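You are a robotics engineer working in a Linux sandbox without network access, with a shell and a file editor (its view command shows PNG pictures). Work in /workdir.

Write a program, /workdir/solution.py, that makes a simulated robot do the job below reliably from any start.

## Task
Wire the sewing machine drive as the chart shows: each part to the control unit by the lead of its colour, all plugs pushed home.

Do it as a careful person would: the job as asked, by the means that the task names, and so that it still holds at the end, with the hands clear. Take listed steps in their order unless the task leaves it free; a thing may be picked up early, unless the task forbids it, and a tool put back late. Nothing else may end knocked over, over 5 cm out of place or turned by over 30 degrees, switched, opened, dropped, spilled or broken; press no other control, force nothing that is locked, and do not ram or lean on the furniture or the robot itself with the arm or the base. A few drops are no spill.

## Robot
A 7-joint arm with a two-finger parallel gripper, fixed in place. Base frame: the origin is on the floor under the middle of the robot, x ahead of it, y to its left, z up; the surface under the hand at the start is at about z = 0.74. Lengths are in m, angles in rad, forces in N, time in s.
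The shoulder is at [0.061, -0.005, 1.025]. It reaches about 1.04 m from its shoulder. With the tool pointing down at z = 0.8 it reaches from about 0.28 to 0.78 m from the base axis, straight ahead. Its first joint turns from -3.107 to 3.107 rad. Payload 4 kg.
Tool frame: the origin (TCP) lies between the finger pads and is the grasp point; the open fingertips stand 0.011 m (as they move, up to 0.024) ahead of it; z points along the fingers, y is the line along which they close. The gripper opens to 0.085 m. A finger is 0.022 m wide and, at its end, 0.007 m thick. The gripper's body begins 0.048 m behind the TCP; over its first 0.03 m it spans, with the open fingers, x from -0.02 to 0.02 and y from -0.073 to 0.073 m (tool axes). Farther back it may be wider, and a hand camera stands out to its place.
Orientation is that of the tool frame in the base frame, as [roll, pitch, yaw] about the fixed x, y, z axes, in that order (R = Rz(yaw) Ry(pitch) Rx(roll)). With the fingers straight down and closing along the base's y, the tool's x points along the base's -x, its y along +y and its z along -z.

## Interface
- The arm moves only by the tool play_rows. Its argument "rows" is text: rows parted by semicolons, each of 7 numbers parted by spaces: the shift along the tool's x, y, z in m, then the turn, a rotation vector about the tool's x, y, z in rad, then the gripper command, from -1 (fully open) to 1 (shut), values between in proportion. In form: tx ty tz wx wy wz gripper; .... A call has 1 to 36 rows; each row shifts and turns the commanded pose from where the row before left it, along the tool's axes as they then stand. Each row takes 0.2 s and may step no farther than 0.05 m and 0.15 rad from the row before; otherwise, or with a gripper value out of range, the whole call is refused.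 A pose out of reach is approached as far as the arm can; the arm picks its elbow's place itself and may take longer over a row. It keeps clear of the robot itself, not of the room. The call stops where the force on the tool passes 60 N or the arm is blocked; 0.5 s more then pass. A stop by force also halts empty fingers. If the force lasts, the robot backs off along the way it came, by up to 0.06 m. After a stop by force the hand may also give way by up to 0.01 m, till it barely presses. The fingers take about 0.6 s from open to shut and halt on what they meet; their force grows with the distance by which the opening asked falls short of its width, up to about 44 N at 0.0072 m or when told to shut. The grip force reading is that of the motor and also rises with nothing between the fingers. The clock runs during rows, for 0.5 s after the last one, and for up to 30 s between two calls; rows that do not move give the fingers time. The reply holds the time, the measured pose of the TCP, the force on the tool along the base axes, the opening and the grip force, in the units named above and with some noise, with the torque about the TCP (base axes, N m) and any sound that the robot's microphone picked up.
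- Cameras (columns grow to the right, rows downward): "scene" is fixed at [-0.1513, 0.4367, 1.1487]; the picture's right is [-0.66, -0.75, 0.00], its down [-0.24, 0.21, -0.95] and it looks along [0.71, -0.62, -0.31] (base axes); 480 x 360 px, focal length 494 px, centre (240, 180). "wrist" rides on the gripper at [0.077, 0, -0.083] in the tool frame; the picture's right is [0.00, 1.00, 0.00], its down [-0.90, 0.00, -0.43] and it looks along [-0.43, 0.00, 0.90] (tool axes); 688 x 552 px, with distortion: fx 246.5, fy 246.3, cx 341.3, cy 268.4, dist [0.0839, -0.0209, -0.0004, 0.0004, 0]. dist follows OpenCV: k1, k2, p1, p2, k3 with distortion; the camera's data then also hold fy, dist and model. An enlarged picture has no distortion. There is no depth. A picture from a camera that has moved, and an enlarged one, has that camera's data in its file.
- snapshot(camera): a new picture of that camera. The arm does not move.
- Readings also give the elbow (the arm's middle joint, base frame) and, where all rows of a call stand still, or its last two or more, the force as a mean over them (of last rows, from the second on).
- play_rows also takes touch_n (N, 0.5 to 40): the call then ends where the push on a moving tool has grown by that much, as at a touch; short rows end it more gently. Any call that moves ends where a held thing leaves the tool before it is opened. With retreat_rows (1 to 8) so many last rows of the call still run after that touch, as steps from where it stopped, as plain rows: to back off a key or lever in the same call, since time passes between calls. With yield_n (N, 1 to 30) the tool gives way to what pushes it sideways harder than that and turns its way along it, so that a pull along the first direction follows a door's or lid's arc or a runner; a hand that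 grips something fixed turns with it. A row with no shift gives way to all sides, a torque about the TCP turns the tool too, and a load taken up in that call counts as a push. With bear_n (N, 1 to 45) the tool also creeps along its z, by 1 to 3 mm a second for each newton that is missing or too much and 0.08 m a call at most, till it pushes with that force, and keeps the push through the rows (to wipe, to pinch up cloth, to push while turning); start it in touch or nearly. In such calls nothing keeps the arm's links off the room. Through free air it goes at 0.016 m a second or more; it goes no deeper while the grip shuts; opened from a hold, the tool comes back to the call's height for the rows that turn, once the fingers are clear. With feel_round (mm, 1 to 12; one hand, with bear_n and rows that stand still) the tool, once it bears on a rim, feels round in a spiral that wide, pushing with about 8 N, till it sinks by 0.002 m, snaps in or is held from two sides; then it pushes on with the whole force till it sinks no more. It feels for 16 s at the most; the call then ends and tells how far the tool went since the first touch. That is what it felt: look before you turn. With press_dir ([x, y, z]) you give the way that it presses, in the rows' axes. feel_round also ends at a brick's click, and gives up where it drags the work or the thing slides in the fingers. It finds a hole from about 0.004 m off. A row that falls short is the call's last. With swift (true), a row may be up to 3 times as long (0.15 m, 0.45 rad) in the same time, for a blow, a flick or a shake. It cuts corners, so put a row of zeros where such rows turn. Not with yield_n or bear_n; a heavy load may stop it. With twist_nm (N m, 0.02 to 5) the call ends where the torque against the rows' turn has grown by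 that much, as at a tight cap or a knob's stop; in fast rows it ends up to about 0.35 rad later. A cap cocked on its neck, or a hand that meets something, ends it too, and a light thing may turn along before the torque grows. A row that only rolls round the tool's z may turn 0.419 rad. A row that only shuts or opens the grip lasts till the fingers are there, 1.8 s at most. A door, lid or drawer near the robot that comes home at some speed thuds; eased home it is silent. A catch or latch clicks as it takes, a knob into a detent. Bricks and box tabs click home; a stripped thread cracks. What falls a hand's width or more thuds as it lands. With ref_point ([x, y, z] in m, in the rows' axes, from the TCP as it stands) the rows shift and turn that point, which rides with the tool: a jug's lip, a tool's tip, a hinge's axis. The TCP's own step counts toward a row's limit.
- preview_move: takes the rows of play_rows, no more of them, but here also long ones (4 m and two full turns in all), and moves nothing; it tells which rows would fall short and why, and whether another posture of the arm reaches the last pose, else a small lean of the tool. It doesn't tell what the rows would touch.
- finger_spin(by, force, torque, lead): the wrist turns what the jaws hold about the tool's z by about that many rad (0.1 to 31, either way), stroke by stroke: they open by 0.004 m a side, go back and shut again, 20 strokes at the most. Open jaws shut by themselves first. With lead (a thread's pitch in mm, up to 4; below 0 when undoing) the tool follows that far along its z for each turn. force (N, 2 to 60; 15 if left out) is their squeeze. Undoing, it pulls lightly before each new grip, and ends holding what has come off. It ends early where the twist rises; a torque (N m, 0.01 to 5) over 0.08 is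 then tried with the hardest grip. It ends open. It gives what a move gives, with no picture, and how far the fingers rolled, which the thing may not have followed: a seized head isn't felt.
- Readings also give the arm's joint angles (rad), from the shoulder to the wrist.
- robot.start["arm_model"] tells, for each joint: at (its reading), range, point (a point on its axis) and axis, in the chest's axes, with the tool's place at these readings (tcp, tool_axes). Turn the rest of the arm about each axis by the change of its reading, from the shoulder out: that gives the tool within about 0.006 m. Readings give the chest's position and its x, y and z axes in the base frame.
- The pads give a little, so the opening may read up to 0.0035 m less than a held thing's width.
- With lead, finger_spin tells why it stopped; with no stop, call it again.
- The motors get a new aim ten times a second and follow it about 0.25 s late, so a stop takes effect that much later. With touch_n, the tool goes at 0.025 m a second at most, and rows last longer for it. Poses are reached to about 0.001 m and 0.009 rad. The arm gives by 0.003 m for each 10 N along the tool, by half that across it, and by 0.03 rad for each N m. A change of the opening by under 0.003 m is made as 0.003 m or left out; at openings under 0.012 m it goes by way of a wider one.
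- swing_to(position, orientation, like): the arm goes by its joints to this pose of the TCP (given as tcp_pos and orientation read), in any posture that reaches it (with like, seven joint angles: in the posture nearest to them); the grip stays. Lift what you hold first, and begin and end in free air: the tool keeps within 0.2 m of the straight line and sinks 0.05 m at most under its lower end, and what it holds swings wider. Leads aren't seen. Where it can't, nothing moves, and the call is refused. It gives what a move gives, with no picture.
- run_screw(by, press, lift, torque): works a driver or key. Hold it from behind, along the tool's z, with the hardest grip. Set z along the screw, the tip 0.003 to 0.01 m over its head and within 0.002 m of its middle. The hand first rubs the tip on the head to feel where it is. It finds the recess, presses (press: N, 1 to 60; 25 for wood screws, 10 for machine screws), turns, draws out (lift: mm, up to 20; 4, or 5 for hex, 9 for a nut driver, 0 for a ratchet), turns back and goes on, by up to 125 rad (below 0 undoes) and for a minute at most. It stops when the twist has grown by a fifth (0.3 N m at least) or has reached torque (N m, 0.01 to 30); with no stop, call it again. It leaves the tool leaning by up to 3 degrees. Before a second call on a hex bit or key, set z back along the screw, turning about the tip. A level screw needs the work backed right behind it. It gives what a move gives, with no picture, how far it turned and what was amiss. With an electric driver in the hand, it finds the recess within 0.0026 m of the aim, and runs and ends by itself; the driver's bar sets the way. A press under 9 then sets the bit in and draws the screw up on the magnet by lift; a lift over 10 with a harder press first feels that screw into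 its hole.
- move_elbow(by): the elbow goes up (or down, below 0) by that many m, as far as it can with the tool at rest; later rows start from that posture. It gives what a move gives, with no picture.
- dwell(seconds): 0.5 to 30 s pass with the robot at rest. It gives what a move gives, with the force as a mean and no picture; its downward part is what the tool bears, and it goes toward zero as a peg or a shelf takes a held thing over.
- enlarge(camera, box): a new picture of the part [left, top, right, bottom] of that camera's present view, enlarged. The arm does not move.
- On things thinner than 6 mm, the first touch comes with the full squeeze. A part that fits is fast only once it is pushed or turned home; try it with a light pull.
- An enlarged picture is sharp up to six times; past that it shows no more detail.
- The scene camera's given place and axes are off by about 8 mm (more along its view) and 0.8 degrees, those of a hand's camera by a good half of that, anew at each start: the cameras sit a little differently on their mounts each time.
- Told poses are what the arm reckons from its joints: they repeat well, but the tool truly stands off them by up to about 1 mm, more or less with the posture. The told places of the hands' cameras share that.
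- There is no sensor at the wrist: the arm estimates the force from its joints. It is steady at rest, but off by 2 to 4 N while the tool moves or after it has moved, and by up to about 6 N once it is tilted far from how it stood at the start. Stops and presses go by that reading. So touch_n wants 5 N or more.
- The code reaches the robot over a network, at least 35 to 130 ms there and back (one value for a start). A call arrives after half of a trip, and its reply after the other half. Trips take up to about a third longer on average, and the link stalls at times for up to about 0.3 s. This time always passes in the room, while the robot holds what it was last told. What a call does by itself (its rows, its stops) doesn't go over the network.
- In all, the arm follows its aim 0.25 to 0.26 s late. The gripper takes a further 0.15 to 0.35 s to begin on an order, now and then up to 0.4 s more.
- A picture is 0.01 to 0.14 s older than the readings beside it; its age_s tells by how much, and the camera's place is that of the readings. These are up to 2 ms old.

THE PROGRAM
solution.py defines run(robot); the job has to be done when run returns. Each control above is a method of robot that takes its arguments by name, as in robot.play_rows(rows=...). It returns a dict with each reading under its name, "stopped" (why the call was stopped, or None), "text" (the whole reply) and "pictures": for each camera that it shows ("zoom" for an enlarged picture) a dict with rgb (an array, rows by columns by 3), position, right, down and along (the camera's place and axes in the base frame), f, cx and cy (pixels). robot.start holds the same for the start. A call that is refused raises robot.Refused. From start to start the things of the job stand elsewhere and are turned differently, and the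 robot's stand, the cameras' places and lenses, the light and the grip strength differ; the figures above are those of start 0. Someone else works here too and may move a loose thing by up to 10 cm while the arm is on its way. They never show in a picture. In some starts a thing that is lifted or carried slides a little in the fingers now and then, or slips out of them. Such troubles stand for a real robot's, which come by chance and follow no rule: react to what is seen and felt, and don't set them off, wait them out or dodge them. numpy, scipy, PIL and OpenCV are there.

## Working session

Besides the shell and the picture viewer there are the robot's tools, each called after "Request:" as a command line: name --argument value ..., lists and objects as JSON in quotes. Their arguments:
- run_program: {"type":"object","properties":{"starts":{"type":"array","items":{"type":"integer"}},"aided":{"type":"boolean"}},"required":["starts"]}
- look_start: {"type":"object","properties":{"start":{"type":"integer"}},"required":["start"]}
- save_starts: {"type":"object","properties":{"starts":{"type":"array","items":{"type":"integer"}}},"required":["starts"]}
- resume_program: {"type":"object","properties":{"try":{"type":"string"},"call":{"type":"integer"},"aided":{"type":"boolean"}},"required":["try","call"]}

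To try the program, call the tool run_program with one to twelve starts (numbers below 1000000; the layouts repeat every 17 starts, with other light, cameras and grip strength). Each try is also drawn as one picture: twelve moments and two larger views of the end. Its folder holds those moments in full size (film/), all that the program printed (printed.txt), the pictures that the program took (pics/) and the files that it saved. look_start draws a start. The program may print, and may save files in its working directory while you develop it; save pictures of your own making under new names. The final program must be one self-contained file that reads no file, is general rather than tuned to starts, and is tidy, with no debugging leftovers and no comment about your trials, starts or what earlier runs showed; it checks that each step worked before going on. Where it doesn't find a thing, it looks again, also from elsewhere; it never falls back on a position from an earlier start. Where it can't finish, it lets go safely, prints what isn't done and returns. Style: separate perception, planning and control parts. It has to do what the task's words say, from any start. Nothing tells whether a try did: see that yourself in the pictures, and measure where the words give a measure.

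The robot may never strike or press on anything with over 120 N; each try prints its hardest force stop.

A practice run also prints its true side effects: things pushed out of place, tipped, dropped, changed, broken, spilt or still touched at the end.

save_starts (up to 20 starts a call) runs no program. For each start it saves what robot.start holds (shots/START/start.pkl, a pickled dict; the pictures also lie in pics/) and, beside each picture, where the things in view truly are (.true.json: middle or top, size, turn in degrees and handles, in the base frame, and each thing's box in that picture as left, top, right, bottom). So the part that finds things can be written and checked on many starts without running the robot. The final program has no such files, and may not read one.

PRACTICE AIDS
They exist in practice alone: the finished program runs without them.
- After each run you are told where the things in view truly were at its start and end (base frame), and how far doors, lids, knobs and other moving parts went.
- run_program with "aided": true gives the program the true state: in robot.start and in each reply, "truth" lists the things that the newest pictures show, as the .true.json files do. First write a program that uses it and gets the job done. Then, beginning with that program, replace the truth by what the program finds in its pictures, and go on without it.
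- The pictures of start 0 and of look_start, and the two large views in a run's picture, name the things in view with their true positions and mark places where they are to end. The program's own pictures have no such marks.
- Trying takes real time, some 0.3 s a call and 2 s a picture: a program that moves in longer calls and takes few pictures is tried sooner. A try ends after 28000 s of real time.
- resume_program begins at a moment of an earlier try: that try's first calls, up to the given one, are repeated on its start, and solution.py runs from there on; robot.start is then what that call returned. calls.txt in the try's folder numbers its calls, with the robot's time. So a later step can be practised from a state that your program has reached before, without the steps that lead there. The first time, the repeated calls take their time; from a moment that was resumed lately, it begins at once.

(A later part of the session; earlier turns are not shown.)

Request:
run_program --starts '[102,103,104,105,106,107,108,109,110,111,117,118]'

```text
start 102: the program ran to its end; ended at 1187 s after 625 calls; force stops 0; side effects: none; picture: runs/046_start102/film.png
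truly, at the start (base frame, m): green lead middle [0.446, -0.425, 0.743]; green plug middle [0.39, -0.296, 0.746], turned 14.0 degrees; green plug middle [0.434, -0.284, 0.746], turned 14.0 degrees; blue lead middle [0.332, -0.365, 0.743]; blue plug middle [0.303, -0.225, 0.746], turned 2.0 degrees; blue plug middle [0.349, -0.224, 0.746], turned 2.0 degrees; yellow lead middle [0.409, -0.016, 0.743]; yellow plug middle [0.369, -0.149, 0.746], turned 166.0 degrees; yellow plug middle [0.413, -0.16, 0.746], turned 166.0 degrees; white lead middle [0.465, 0.156, 0.743]; white plug middle [0.462, 0.017, 0.746], turned -172.0 degrees; white plug middle [0.507, 0.023, 0.746], turned -172.0 degrees; red lead middle [0.542, -0.388, 0.743]; red plug middle [0.493, -0.273, 0.746], turned 35.0 degrees; red plug middle [0.531, -0.246, 0.746], turned 35.0 degrees; wiring chart middle [0.823, -0.114, 0.873], turned -85.0 degrees
truly, at the end (base frame, m): green lead middle [0.487, 0.074, 0.759]; green plug middle [0.56, 0.205, 0.782], turned -89.0 degrees; green plug middle [0.56, -0.046, 0.782], turned -91.0 degrees; blue lead middle [0.426, -0.02, 0.759]; blue plug middle [0.561, 0.055, 0.782], turned -90.0 degrees; blue plug middle [0.561, -0.088, 0.782], turned -90.0 degrees; yellow lead middle [0.428, -0.221, 0.76]; yellow plug middle [0.56, -0.305, 0.782], turned -90.0 degrees; yellow plug middle [0.56, -0.13, 0.782], turned -90.0 degrees; white lead middle [0.45, -0.331, 0.76]; white plug middle [0.558, -0.495, 0.782], turned -91.0 degrees; white plug middle [0.559, -0.172, 0.782], turned -90.0 degrees; red lead middle [0.433, -0.289, 0.758]; red plug middle [0.558, -0.214, 0.781], turned -90.0 degrees; red plug middle [0.558, -0.405, 0.781], turned -91.0 degrees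; wiring chart middle [0.823, -0.114, 0.873], turned -85.0 degrees
Setback: stopped in row 1: the force on the tool changed by as much as was asked
All ten plugs are home.

start 103: the program ran to its end; ended at 1184 s after 605 calls; force stops 0; side effects: none; picture: runs/046_start103/film.png
truly, at the start (base frame, m): green lead middle [0.473, -0.532, 0.744]; green plug middle [0.448, -0.388, 0.746], turned 0.0 degrees; green plug middle [0.503, -0.396, 0.747], turned 2.0 degrees; blue lead middle [0.305, -0.31, 0.743]; blue plug middle [0.31, -0.168, 0.746], turned -12.0 degrees; blue plug middle [0.355, -0.177, 0.746], turned -12.0 degrees; yellow lead middle [0.304, 0.168, 0.743]; yellow plug middle [0.348, 0.033, 0.746], turned -152.0 degrees; yellow plug middle [0.388, 0.055, 0.746], turned -152.0 degrees; white lead middle [0.46, 0.015, 0.743]; white plug middle [0.483, -0.125, 0.746], turned -154.0 degrees; white plug middle [0.524, -0.105, 0.746], turned -154.0 degrees; red lead middle [0.493, -0.384, 0.743]; red plug middle [0.461, -0.249, 0.746], turned 3.0 degrees; red plug middle [0.507, -0.244, 0.746], turned 3.0 degrees
truly, at the end (base frame, m): green lead middle [0.441, 0.066, 0.757]; green plug middle [0.56, 0.205, 0.782], turned -89.0 degrees; green plug middle [0.56, -0.046, 0.782], turned -91.0 degrees; blue lead middle [0.433, 0.011, 0.762]; blue plug middle [0.561, -0.088, 0.782], turned 90.0 degrees; blue plug middle [0.561, 0.055, 0.782], turned 90.0 degrees; yellow lead middle [0.428, -0.217, 0.759]; yellow plug middle [0.56, -0.305, 0.782], turned -91.0 degrees; yellow plug middle [0.56, -0.13, 0.782], turned -90.0 degrees; white lead middle [0.451, -0.332, 0.762]; white plug middle [0.559, -0.495, 0.782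], turned -90.0 degrees; white plug middle [0.559, -0.173, 0.782], turned -89.0 degrees; red lead middle [0.431, -0.314, 0.757]; red plug middle [0.559, -0.214, 0.782], turned -90.0 degrees; red plug middle [0.559, -0.405, 0.782], turned -141.0 degrees; wiring chart middle [0.852, -0.161, 0.873], turned -85.0 degrees
Setback: the plug isn't in the fingers as it should be
All ten plugs are home.

start 104: the program ran to its end; ended at 1256 s after 675 calls; force stops 0; side effects: none; picture: runs/046_start104/film.png
truly, at the start (base frame, m): green lead middle [0.702, 0.005, 0.743]; green plug middle [0.574, 0.065, 0.746], turned 55.0 degrees; green plug middle [0.601, 0.103, 0.746], turned 55.0 degrees; blue lead middle [0.549, 0.191, 0.743]; blue plug middle [0.409, 0.214, 0.746], turned 71.0 degrees; blue plug middle [0.423, 0.257, 0.746], turned 71.0 degrees; yellow lead middle [0.254, 0.291, 0.743]; yellow plug middle [0.325, 0.168, 0.746], turned -141.0 degrees; yellow plug middle [0.36, 0.197, 0.746], turned -141.0 degrees; white lead middle [0.324, 0.512, 0.743]; white plug middle [0.398, 0.393, 0.746], turned -139.0 degrees; white plug middle [0.432, 0.424, 0.746], turned -139.0 degrees; red lead middle [0.628, 0.178, 0.744]; red plug middle [0.499, 0.215, 0.746], turned 73.0 degrees; red plug middle [0.512, 0.259, 0.746], turned 73.0 degrees
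truly, at the end (base frame, m): green lead middle [0.299, 0.399, 0.758]; green plug middle [0.287, 0.577, 0.782], turned -45.0 degrees; green plug middle [0.464, 0.399, 0.782], turned -46.0 degrees; blue lead middle [0.387, 0.305, 0.761]; blue plug middle [0.393, 0.471, 0.782], turned -44.0 degrees; blue plug middle [0.494, 0.37, 0.782], turned -45.0 degrees; yellow lead middle [0.487, 0.189, 0.76]; yellow plug middle [0.647, 0.216, 0.782], turned -45.0 degrees; yellow plug middle [0.524, 0.34, 0.782], turned -45.0 degrees; white lead middle [0.588, 0.118, 0.761]; white plug middle [0.78, 0.081, 0.782], turned -47.0 degrees; white plug middle [0.552, 0.308, 0.782], turned -44.0 degrees; red lead middle [0.581, 0.109, 0.771]; red plug middle [0.582, 0.279, 0.782], turned -45.0 degrees; red plug middle [0.717, 0.144, 0.782], turned -45.0 degrees; wiring chart middle [0.703, 0.521, 0.873], turned -50.0 degrees
Setback: the fingers closed to 12.8 mm
Setback: the fingers closed to 15.1 mm
All ten plugs are home.

start 105: the program ran to its end; ended at 1151 s after 556 calls; force stops 0; side effects: none; picture: runs/046_start105/film.png
truly, at the start (base frame, m): green lead middle [0.716, -0.047, 0.744]; green plug middle [0.612, 0.042, 0.746], turned 40.0 degrees; green plug middle [0.631, 0.069, 0.746], turned 40.0 degrees; blue lead middle [0.679, -0.083, 0.743]; blue plug middle [0.549, -0.027, 0.746], turned 58.0 degrees; blue plug middle [0.573, 0.011, 0.746], turned 52.0 degrees; yellow lead middle [0.399, 0.296, 0.743]; yellow plug middle [0.478, 0.179, 0.746], turned -136.0 degrees; yellow plug middle [0.511, 0.21, 0.746], turned -136.0 degrees; white lead middle [0.32, 0.504, 0.743]; white plug middle [0.387, 0.381, 0.746], turned -142.0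 degrees; white plug middle [0.423, 0.409, 0.746], turned -142.0 degrees; red lead middle [0.771, 0.027, 0.743]; red plug middle [0.654, 0.103, 0.746], turned 48.0 degrees; red plug middle [0.685, 0.137, 0.746], turned 48.0 degrees
truly, at the end (base frame, m): green lead middle [0.37, 0.349, 0.758]; green plug middle [0.357, 0.506, 0.782], turned -45.0 degrees; green plug middle [0.535, 0.329, 0.782], turned -46.0 degrees; blue lead middle [0.419, 0.254, 0.76]; blue plug middle [0.464, 0.4, 0.782], turned -45.0 degrees; blue plug middle [0.565, 0.299, 0.782], turned -45.0 degrees; yellow lead middle [0.56, 0.117, 0.76]; yellow plug middle [0.718, 0.145, 0.782], turned -45.0 degrees; yellow plug middle [0.594, 0.269, 0.782], turned -45.0 degrees; white lead middle [0.691, 0.068, 0.763]; white plug middle [0.623, 0.238, 0.782], turned -139.0 degrees; white plug middle [0.85, 0.01, 0.782], turned 138.0 degrees; red lead middle [0.687, 0.055, 0.767]; red plug middle [0.788, 0.074, 0.782], turned -45.0 degrees; red plug middle [0.652, 0.208, 0.782], turned -44.0 degrees; wiring chart middle [0.84, 0.419, 0.873], turned -45.0 degrees
All ten plugs are home.

start 106: the program ran to its end; ended at 1254 s after 656 calls; force stops 0; side effects: none; picture: runs/046_start106/film.png
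truly, at the start (base frame, m): green lead middle [0.637, 0.114, 0.745]; green plug middle [0.514, 0.187, 0.747], turned 50.0 degrees; green plug middle [0.533, 0.198, 0.751], turned 65.0 degrees; blue lead middle [0.585, 0.022, 0.743]; blue plug middle [0.468, 0.102, 0.746], turned 46.0 degrees; blue plug middle [0.5, 0.135, 0.746], turned 46.0 degrees; yellow lead middle [0.327, 0.313, 0.743]; yellow plug middle [0.406, 0.196, 0.746], turned -136.0 degrees; yellow plug middle [0.44, 0.228, 0.746], turned -136.0 degrees; white lead middle [0.354, 0.441, 0.743]; white plug middle [0.46, 0.349, 0.746], turned -121.0 degrees; white plug middle [0.484, 0.389, 0.746], turned -121.0 degrees; red lead middle [0.58, 0.166, 0.743]; red plug middle [0.496, 0.28, 0.746], turned 26.0 degrees; red plug middle [0.539, 0.297, 0.746], turned 31.0 degrees
truly, at the end (base frame, m): green lead middle [0.358, 0.433, 0.763]; green plug middle [0.322, 0.612, 0.782], turned 136.0 degrees; green plug middle [0.5, 0.434, 0.782], turned -43.0 degrees; blue lead middle [0.389, 0.355, 0.761]; blue plug middle [0.429, 0.506, 0.782], turned -45.0 degrees; blue plug middle [0.53, 0.405, 0.782], turned -45.0 degrees; yellow lead middle [0.533, 0.232, 0.765]; yellow plug middle [0.683, 0.251, 0.782], turned 135.0 degrees; yellow plug middle [0.559, 0.375, 0.782], turned 135.0 degrees; white lead middle [0.617, 0.164, 0.766]; white plug middle [0.816, 0.116, 0.782], turned -123.0 degrees; white plug middle [0.587, 0.344, 0.782], turned -118.0 degrees; red lead middle [0.6, 0.15, 0.761]; red plug middle [0.617, 0.314, 0.782], turned -58.0 degrees; red plug middle [0.752, 0.179, 0.782], turned -45.0 degrees; wiring chart middle [0.713, 0.6, 0.873], turned -40.0 degrees
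All ten plugs are home.

start 107: the program ran to its end; ended at 1646 s after 927 calls; force stops 0; side effects: none; picture: runs/046_start107/film.png
truly, at the start (base frame, m): green lead middle [0.646, 0.095, 0.744]; green plug middle [0.532, 0.175, 0.746], turned 46.0 degrees; green plug middle [0.559, 0.209, 0.746], turned 45.0 degrees; blue lead middle [0.551, 0.103, 0.743]; blue plug middle [0.421, 0.163, 0.746], turned 58.0 degrees; blue plug middle [0.447, 0.197, 0.746], turned 50.0 degrees; yellow lead middle [0.34, 0.475, 0.743]; yellow plug middle [0.388, 0.342, 0.746], turned -151.0 degrees; yellow plug middle [0.428, 0.364, 0.746], turned -151.0 degrees; white lead middle [0.322, 0.598, 0.743]; white plug middle [0.38, 0.488, 0.746], turned -168.0 degrees; white plug middle [0.425, 0.498, 0.746], turned -168.0 degrees; red lead middle [0.593, 0.32, 0.743]; red plug middle [0.479, 0.389, 0.746], turned 61.0 degrees; red plug middle [0.501, 0.429, 0.746], turned 61.0 degrees
truly, at the end (base frame, m): green lead middle [0.391, 0.475, 0.757]; green plug middle [0.287, 0.647, 0.782], turned -43.0 degrees; green plug middle [0.464, 0.47, 0.781], turned -45.0 degrees; blue lead middle [0.348, 0.395, 0.763]; blue plug middle [0.393, 0.542, 0.782], turned -45.0 degrees; blue plug middle [0.494, 0.441, 0.782], turned -45.0 degrees; yellow lead middle [0.488, 0.271, 0.768]; yellow plug middle [0.647, 0.287, 0.782], turned -46.0 degrees; yellow plug middle [0.523, 0.411, 0.782], turned 136.0 degrees; white lead middle [0.606, 0.278, 0.765]; white plug middle [0.779, 0.152, 0.781], turned -47.0 degrees; white plug middle [0.552, 0.379, 0.781], turned 135.0 degrees; red lead middle [0.577, 0.305, 0.765]; red plug middle [0.581, 0.35, 0.781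], turned -45.0 degrees; red plug middle [0.716, 0.215, 0.781], turned -46.0 degrees
Setback: something is in the fingers' way
Setback: stopped in row 10: the force on the tool changed by as much as was asked
Setback: stopped in row 8: the force on the tool changed by as much as was asked
Setback: the plug isn't in the fingers as it should be
Setback: no way to grip the cable
Setback: the fingers closed to 2.7 mm
All ten plugs are home.

start 108: the program ran to its end; ended at 1074 s after 580 calls; force stops 0; side effects: none; picture: runs/046_start108/film.png
truly, at the start (base frame, m): green lead middle [0.533, 0.133, 0.744]; green plug middle [0.436, 0.235, 0.746], turned 38.0 degrees; green plug middle [0.472, 0.261, 0.746], turned 35.0 degrees; blue lead middle [0.485, 0.096, 0.744]; blue plug middle [0.363, 0.169, 0.746], turned 52.0 degrees; blue plug middle [0.386, 0.196, 0.746], turned 49.0 degrees; yellow lead middle [0.176, 0.352, 0.743]; yellow plug middle [0.265, 0.241, 0.746], turned -132.0 degrees; yellow plug middle [0.295, 0.276, 0.746], turned -132.0 degrees; white lead middle [0.303, 0.445, 0.743]; white plug middle [0.362, 0.318, 0.746], turned -146.0 degrees; white plug middle [0.4, 0.344, 0.746], turned -146.0 degrees; red lead middle [0.664, 0.116, 0.743]; red plug middle [0.555, 0.204, 0.746], turned 42.0 degrees; red plug middle [0.589, 0.234, 0.746], turned 42.0 degrees
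truly, at the end (base frame, m): green lead middle [0.319, 0.396, 0.756]; green plug middle [0.287, 0.576, 0.782], turned -43.0 degrees; green plug middle [0.464, 0.399, 0.782], turned -46.0 degrees; blue lead middle [0.348, 0.369, 0.761]; blue plug middle [0.494, 0.37, 0.782], turned -45.0 degrees; blue plug middle [0.393, 0.471, 0.782], turned -45.0 degrees; yellow lead middle [0.495, 0.181, 0.763]; yellow plug middle [0.647, 0.216, 0.782], turned -46.0 degrees; yellow plug middle [0.523, 0.34, 0.782], turned -45.0 degrees; white lead middle [0.623, 0.142, 0.768]; white plug middle [0.78, 0.081, 0.782], turned -45.0 degrees; white plug middle [0.552, 0.309, 0.782], turned -44.0 degrees; red lead middle [0.557, 0.124, 0.756]; red plug middle [0.582, 0.279, 0.782], turned -45.0 degrees; red plug middle [0.717, 0.144, 0.782], turned -45.0 degrees; wiring chart middle [0.733, 0.506, 0.873], turned -55.0 degrees
Setback: the fingers closed to 0.0 mm
All ten plugs are home.

start 109: the program ran to its end; ended at 984 s after 534 calls; force stops 0; side effects: none; picture: runs/046_start109/film.png
truly, at the start (base frame, m): green lead middle [0.678, -0.026, 0.744]; green plug middle [0.568, 0.066, 0.746], turned 42.0 degrees; green plug middle [0.606, 0.095, 0.747], turned 39.0 degrees; blue lead middle [0.585, -0.013, 0.743]; blue plug middle [0.463, 0.045, 0.746], turned 68.0 degrees; blue plug middle [0.481, 0.087, 0.746], turned 68.0 degrees; yellow lead middle [0.248, 0.242, 0.743]; yellow plug middle [0.372, 0.173, 0.746], turned -110.0 degrees; yellow plug middle [0.387, 0.217, 0.746], turned -110.0 degrees; white lead middle [0.369, 0.316, 0.743]; white plug middle [0.475, 0.224, 0.746], turned -121.0 degrees; white plug middle [0.499, 0.264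, 0.746], turned -121.0 degrees; red lead middle [0.649, 0.107, 0.743]; red plug middle [0.574, 0.22, 0.746], turned 21.0 degrees; red plug middle [0.613, 0.246, 0.746], turned 21.0 degrees
truly, at the end (base frame, m): green lead middle [0.323, 0.367, 0.759]; green plug middle [0.322, 0.541, 0.782], turned -44.0 degrees; green plug middle [0.499, 0.364, 0.782], turned -45.0 degrees; blue lead middle [0.374, 0.301, 0.762]; blue plug middle [0.428, 0.436, 0.782], turned -45.0 degrees; blue plug middle [0.529, 0.335, 0.782], turned -45.0 degrees; yellow lead middle [0.53, 0.146, 0.761]; yellow plug middle [0.683, 0.181, 0.782], turned -45.0 degrees; yellow plug middle [0.559, 0.304, 0.782], turned -45.0 degrees; white lead middle [0.623, 0.086, 0.764]; white plug middle [0.816, 0.045, 0.782], turned -46.0 degrees; white plug middle [0.587, 0.274, 0.782], turned -45.0 degrees; red lead middle [0.595, 0.085, 0.759]; red plug middle [0.617, 0.244, 0.782], turned -45.0 degrees; red plug middle [0.752, 0.109, 0.782], turned -45.0 degrees; wiring chart middle [0.761, 0.469, 0.873], turned -47.0 degrees
Setback: something is in the fingers' way
All ten plugs are home.

start 110: the program ran to its end; ended at 1121 s after 601 calls; force stops 0; side effects: none; picture: runs/046_start110/film.png
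truly, at the start (base frame, m): green lead middle [0.702, 0.034, 0.743]; green plug middle [0.568, 0.079, 0.746], turned 62.0 degrees; green plug middle [0.59, 0.119, 0.746], turned 62.0 degrees; blue lead middle [0.484, 0.094, 0.743]; blue plug middle [0.365, 0.172, 0.746], turned 47.0 degrees; blue plug middle [0.396, 0.206, 0.746], turned 47.0 degrees; yellow lead middle [0.344, 0.323, 0.743]; yellow plug middle [0.43, 0.238, 0.746], turned -154.0 degrees; yellow plug middle [0.471, 0.258, 0.746], turned -154.0 degrees; white lead middle [0.233, 0.444, 0.743]; white plug middle [0.336, 0.349, 0.746], turned -123.0 degrees; white plug middle [0.361, 0.387, 0.746], turned -123.0 degrees; red lead middle [0.57, 0.077, 0.747]; red plug middle [0.515, 0.204, 0.746], turned 13.0 degrees; red plug middle [0.56, 0.214, 0.746], turned 13.0 degrees
truly, at the end (base frame, m): green lead middle [0.389, 0.399, 0.768]; green plug middle [0.287, 0.576, 0.782], turned -43.0 degrees; green plug middle [0.464, 0.398, 0.782], turned -43.0 degrees; blue lead middle [0.362, 0.331, 0.759]; blue plug middle [0.494, 0.37, 0.782], turned -45.0 degrees; blue plug middle [0.393, 0.471, 0.782], turned -45.0 degrees; yellow lead middle [0.503, 0.177, 0.758]; yellow plug middle [0.647, 0.216, 0.782], turned -45.0 degrees; yellow plug middle [0.523, 0.34, 0.782], turned -46.0 degrees; white lead middle [0.603, 0.189, 0.773]; white plug middle [0.78, 0.08, 0.781], turned 113.0 degrees; white plug middle [0.552, 0.309, 0.781], turned -46.0 degrees; red lead middle [0.559, 0.119, 0.761]; red plug middle [0.582, 0.279, 0.782], turned -45.0 degrees; red plug middle [0.717, 0.144, 0.781], turned -45.0 degrees
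Setback: the plug isn't in the fingers as it should be
Setback: something is in the fingers' way
All ten plugs are home.

start 111: the program ran to its end; ended at 1149 s after 620 calls; force stops 0; side effects: none; picture: runs/046_start111/film.png
truly, at the start (base frame, m): green lead middle [0.617, 0.043, 0.743]; green plug middle [0.544, 0.164, 0.746], turned 22.0 degrees; green plug middle [0.587, 0.181, 0.746], turned 22.0 degrees; blue lead middle [0.583, 0.16, 0.745]; blue plug middle [0.466, 0.234, 0.746], turned 51.0 degrees; blue plug middle [0.495, 0.27, 0.746], turned 51.0 degrees; yellow lead middle [0.333, 0.426, 0.744]; yellow plug middle [0.401, 0.301, 0.746], turned -144.0 degrees; yellow plug middle [0.435, 0.33, 0.746], turned -138.0 degrees; white lead middle [0.306, 0.52, 0.744]; white plug middle [0.421, 0.444, 0.746], turned -115.0 degrees; white plug middle [0.442, 0.482, 0.746], turned -114.0 degrees; red lead middle [0.651, 0.217, 0.743]; red plug middle [0.542, 0.306, 0.746], turned 41.0 degrees; red plug middle [0.577, 0.336, 0.746], turned 41.0 degrees
truly, at the end (base frame, m): green lead middle [0.387, 0.471, 0.77]; green plug middle [0.287, 0.647, 0.782], turned -43.0 degrees; green plug middle [0.464, 0.47, 0.782], turned -45.0 degrees; blue lead middle [0.397, 0.426, 0.76]; blue plug middle [0.393, 0.542, 0.782], turned -45.0 degrees; blue plug middle [0.494, 0.44, 0.782], turned -44.0 degrees; yellow lead middle [0.482, 0.277, 0.755]; yellow plug middle [0.647, 0.287, 0.782], turned -45.0 degrees; yellow plug middle [0.524, 0.41, 0.782], turned -45.0 degrees; white lead middle [0.593, 0.249, 0.764]; white plug middle [0.552, 0.38, 0.782], turned 134.0 degrees; white plug middle [0.78, 0.151, 0.782], turned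 134.0 degrees; red lead middle [0.55, 0.284, 0.757]; red plug middle [0.581, 0.35, 0.782], turned -48.0 degrees; red plug middle [0.717, 0.215, 0.782], turned -45.0 degrees; wiring chart middle [0.692, 0.644, 0.873], turned -47.0 degrees
Setback: stopped in row 5: the force on the tool changed by as much as was asked
Setback: the fingers closed to 3.2 mm
All ten plugs are home.

start 117: the program ran to its end; ended at 1248 s after 672 calls; force stops 0; side effects: none; picture: runs/046_start117/film.png
truly, at the start (base frame, m): green lead middle [0.507, 0.175, 0.743]; green plug middle [0.398, 0.265, 0.746], turned 41.0 degrees; green plug middle [0.432, 0.295, 0.746], turned 41.0 degrees; blue lead middle [0.531, 0.034, 0.743]; blue plug middle [0.417, 0.119, 0.746], turned 44.0 degrees; blue plug middle [0.45, 0.151, 0.746], turned 44.0 degrees; yellow lead middle [0.119, 0.537, 0.743]; yellow plug middle [0.178, 0.408, 0.746], turned -147.0 degrees; yellow plug middle [0.213, 0.432, 0.746], turned -145.0 degrees; white lead middle [0.185, 0.556, 0.744]; white plug middle [0.292, 0.468, 0.746], turned -121.0 degrees; white plug middle [0.315, 0.501, 0.746], turned -117.0 degrees; red lead middle [0.593, 0.249, 0.743]; red plug middle [0.477, 0.313, 0.746], turned 64.0 degrees; red plug middle [0.497, 0.355, 0.746], turned 64.0 degrees
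truly, at the end (base frame, m): green lead middle [0.332, 0.427, 0.77]; green plug middle [0.252, 0.611, 0.782], turned -43.0 degrees; green plug middle [0.429, 0.434, 0.782], turned -43.0 degrees; blue lead middle [0.31, 0.362, 0.761]; blue plug middle [0.358, 0.506, 0.782], turned -45.0 degrees; blue plug middle [0.459, 0.405, 0.782], turned -45.0 degrees; yellow lead middle [0.457, 0.218, 0.762]; yellow plug middle [0.612, 0.251, 0.782], turned -46.0 degrees; yellow plug middle [0.488, 0.375, 0.782], turned -45.0 degrees; white lead middle [0.551, 0.221, 0.774]; white plug middle [0.516, 0.344, 0.782], turned -46.0 degrees; white plug middle [0.745, 0.116, 0.782], turned -45.0 degrees; red lead middle [0.538, 0.168, 0.764]; red plug middle [0.546, 0.314, 0.782], turned -44.0 degrees; red plug middle [0.681, 0.179, 0.782], turned -45.0 degrees; wiring chart middle [0.662, 0.613, 0.873], turned -39.0 degrees
Setback: out of reach
Setback: something is in the fingers' way
Setback: something is in the fingers' way
All ten plugs are home.

start 118: the program ran to its end; ended at 1309 s after 689 calls; force stops 0; side effects: none; picture: runs/046_start118/film.png
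truly, at the start (base frame, m): green lead middle [0.655, 0.119, 0.743]; green plug middle [0.559, 0.223, 0.746], turned 33.0 degrees; green plug middle [0.597, 0.248, 0.746], turned 33.0 degrees; blue lead middle [0.534, 0.147, 0.743]; blue plug middle [0.407, 0.179, 0.746], turned 85.0 degrees; blue plug middle [0.412, 0.225, 0.746], turned 85.0 degrees; yellow lead middle [0.298, 0.424, 0.743]; yellow plug middle [0.358, 0.295, 0.746], turned -146.0 degrees; yellow plug middle [0.396, 0.322, 0.746], turned -146.0 degrees; white lead middle [0.286, 0.549, 0.743]; white plug middle [0.399, 0.475, 0.746], turned -113.0 degrees; white plug middle [0.421, 0.503, 0.746], turned -114.0 degrees; red lead middle [0.601, 0.212, 0.744]; red plug middle [0.498, 0.3, 0.746], turned 43.0 degrees; red plug middle [0.531, 0.331, 0.746], turned 43.0 degrees
truly, at the end (base frame, m): green lead middle [0.278, 0.495, 0.76]; green plug middle [0.251, 0.683, 0.782], turned -44.0 degrees; green plug middle [0.429, 0.505, 0.782], turned -43.0 degrees; blue lead middle [0.338, 0.425, 0.754]; blue plug middle [0.358, 0.577, 0.782], turned -45.0 degrees; blue plug middle [0.459, 0.476, 0.782], turned -45.0 degrees; yellow lead middle [0.458, 0.289, 0.76]; yellow plug middle [0.612, 0.322, 0.782], turned -45.0 degrees; yellow plug middle [0.488, 0.446, 0.782], turned -45.0 degrees; white lead middle [0.555, 0.226, 0.759]; white plug middle [0.745, 0.187, 0.782], turned -46.0 degrees; red lead middle [0.508, 0.313, 0.761]; red plug middle [0.546, 0.385, 0.781], turned -45.0 degrees; red plug middle [0.68, 0.251, 0.782], turned -48.0 degrees; wiring chart middle [0.694, 0.645, 0.873], turned -38.0 degrees
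Setback: something is in the fingers' way
Setback: the fingers closed to 0.0 mm
All ten plugs are home.
```

View /workdir/runs/046_start118/film.png

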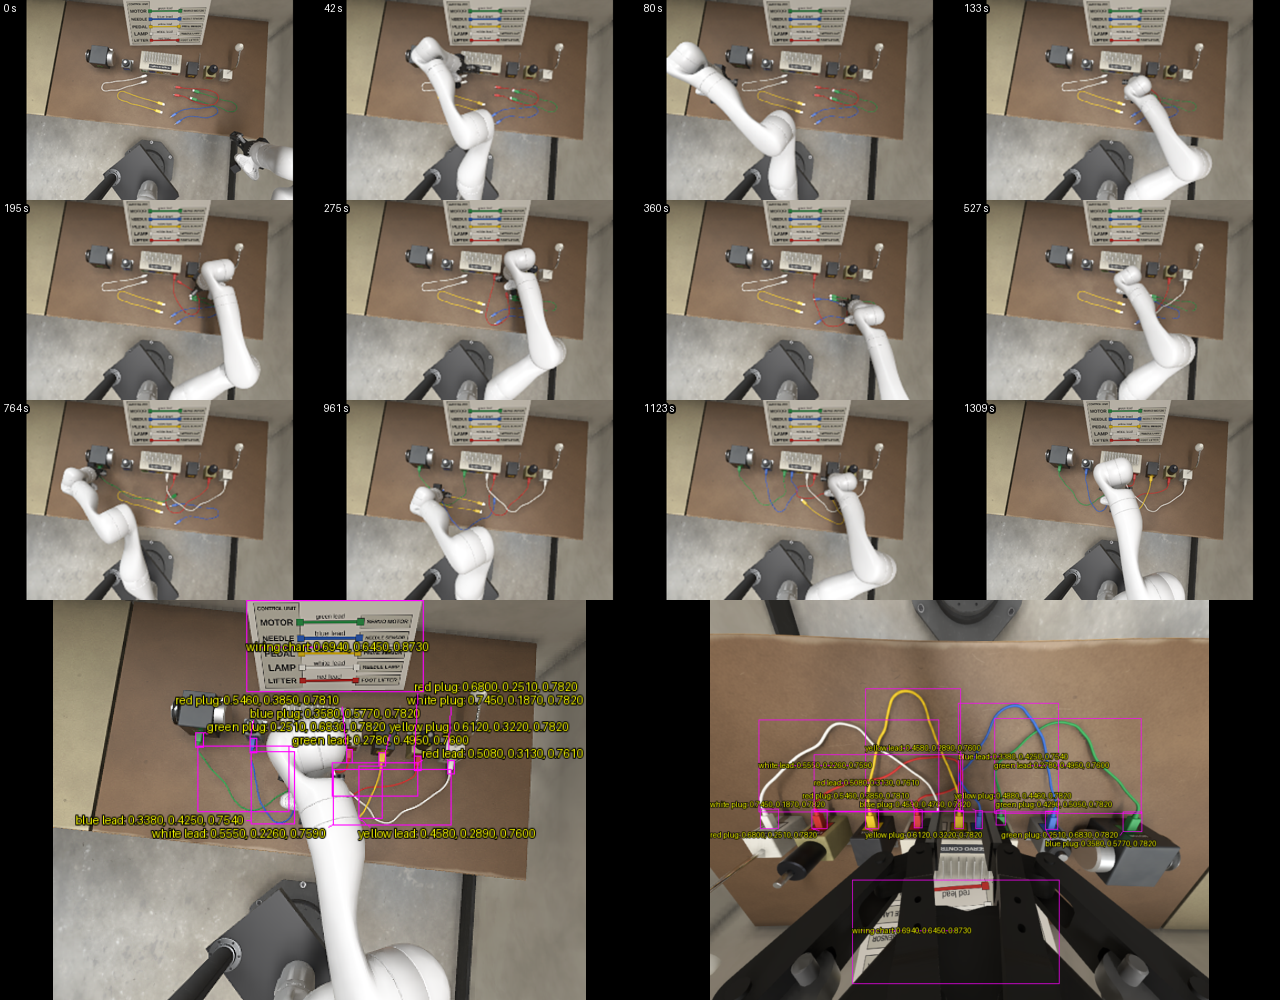

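```bash
cd /workdir; ls runs/046_start118 runs/046_start118/film; ls runs/046_start118/pics | grep png | tail -14; python - <<'E'
import glob,cv2,numpy as np
fs=sorted(glob.glob('/workdir/runs/046_start118/pics/*zoom*.png'))[-10:]
ims=[cv2.resize(cv2.imread(f),(384,308)) for f in fs]
cv2.imwrite('/workdir/dev/m1.png',np.vstack([np.hstack(ims[:5]),np.hstack(ims[5:])]))
E
```

```text
runs/046_start118:
calls.txt
film
film.png
pics
printed.txt
solution.py

runs/046_start118/film:
00_0s.png
01_42s.png
02_80s.png
03_133s.png
04_195s.png
05_275s.png
06_360s.png
07_527s.png
08_764s.png
09_961s.png
10_1123s.png
11_1309s.png
666_zoom.png
682_zoom.png
684_zoom.png
686_zoom.png
688_zoom.png
690_zoom.png
710_zoom.png
712_zoom.png
733_zoom.png
735_zoom.png
737_zoom.png
739_zoom.png
741_zoom.png
743_zoom.png
```

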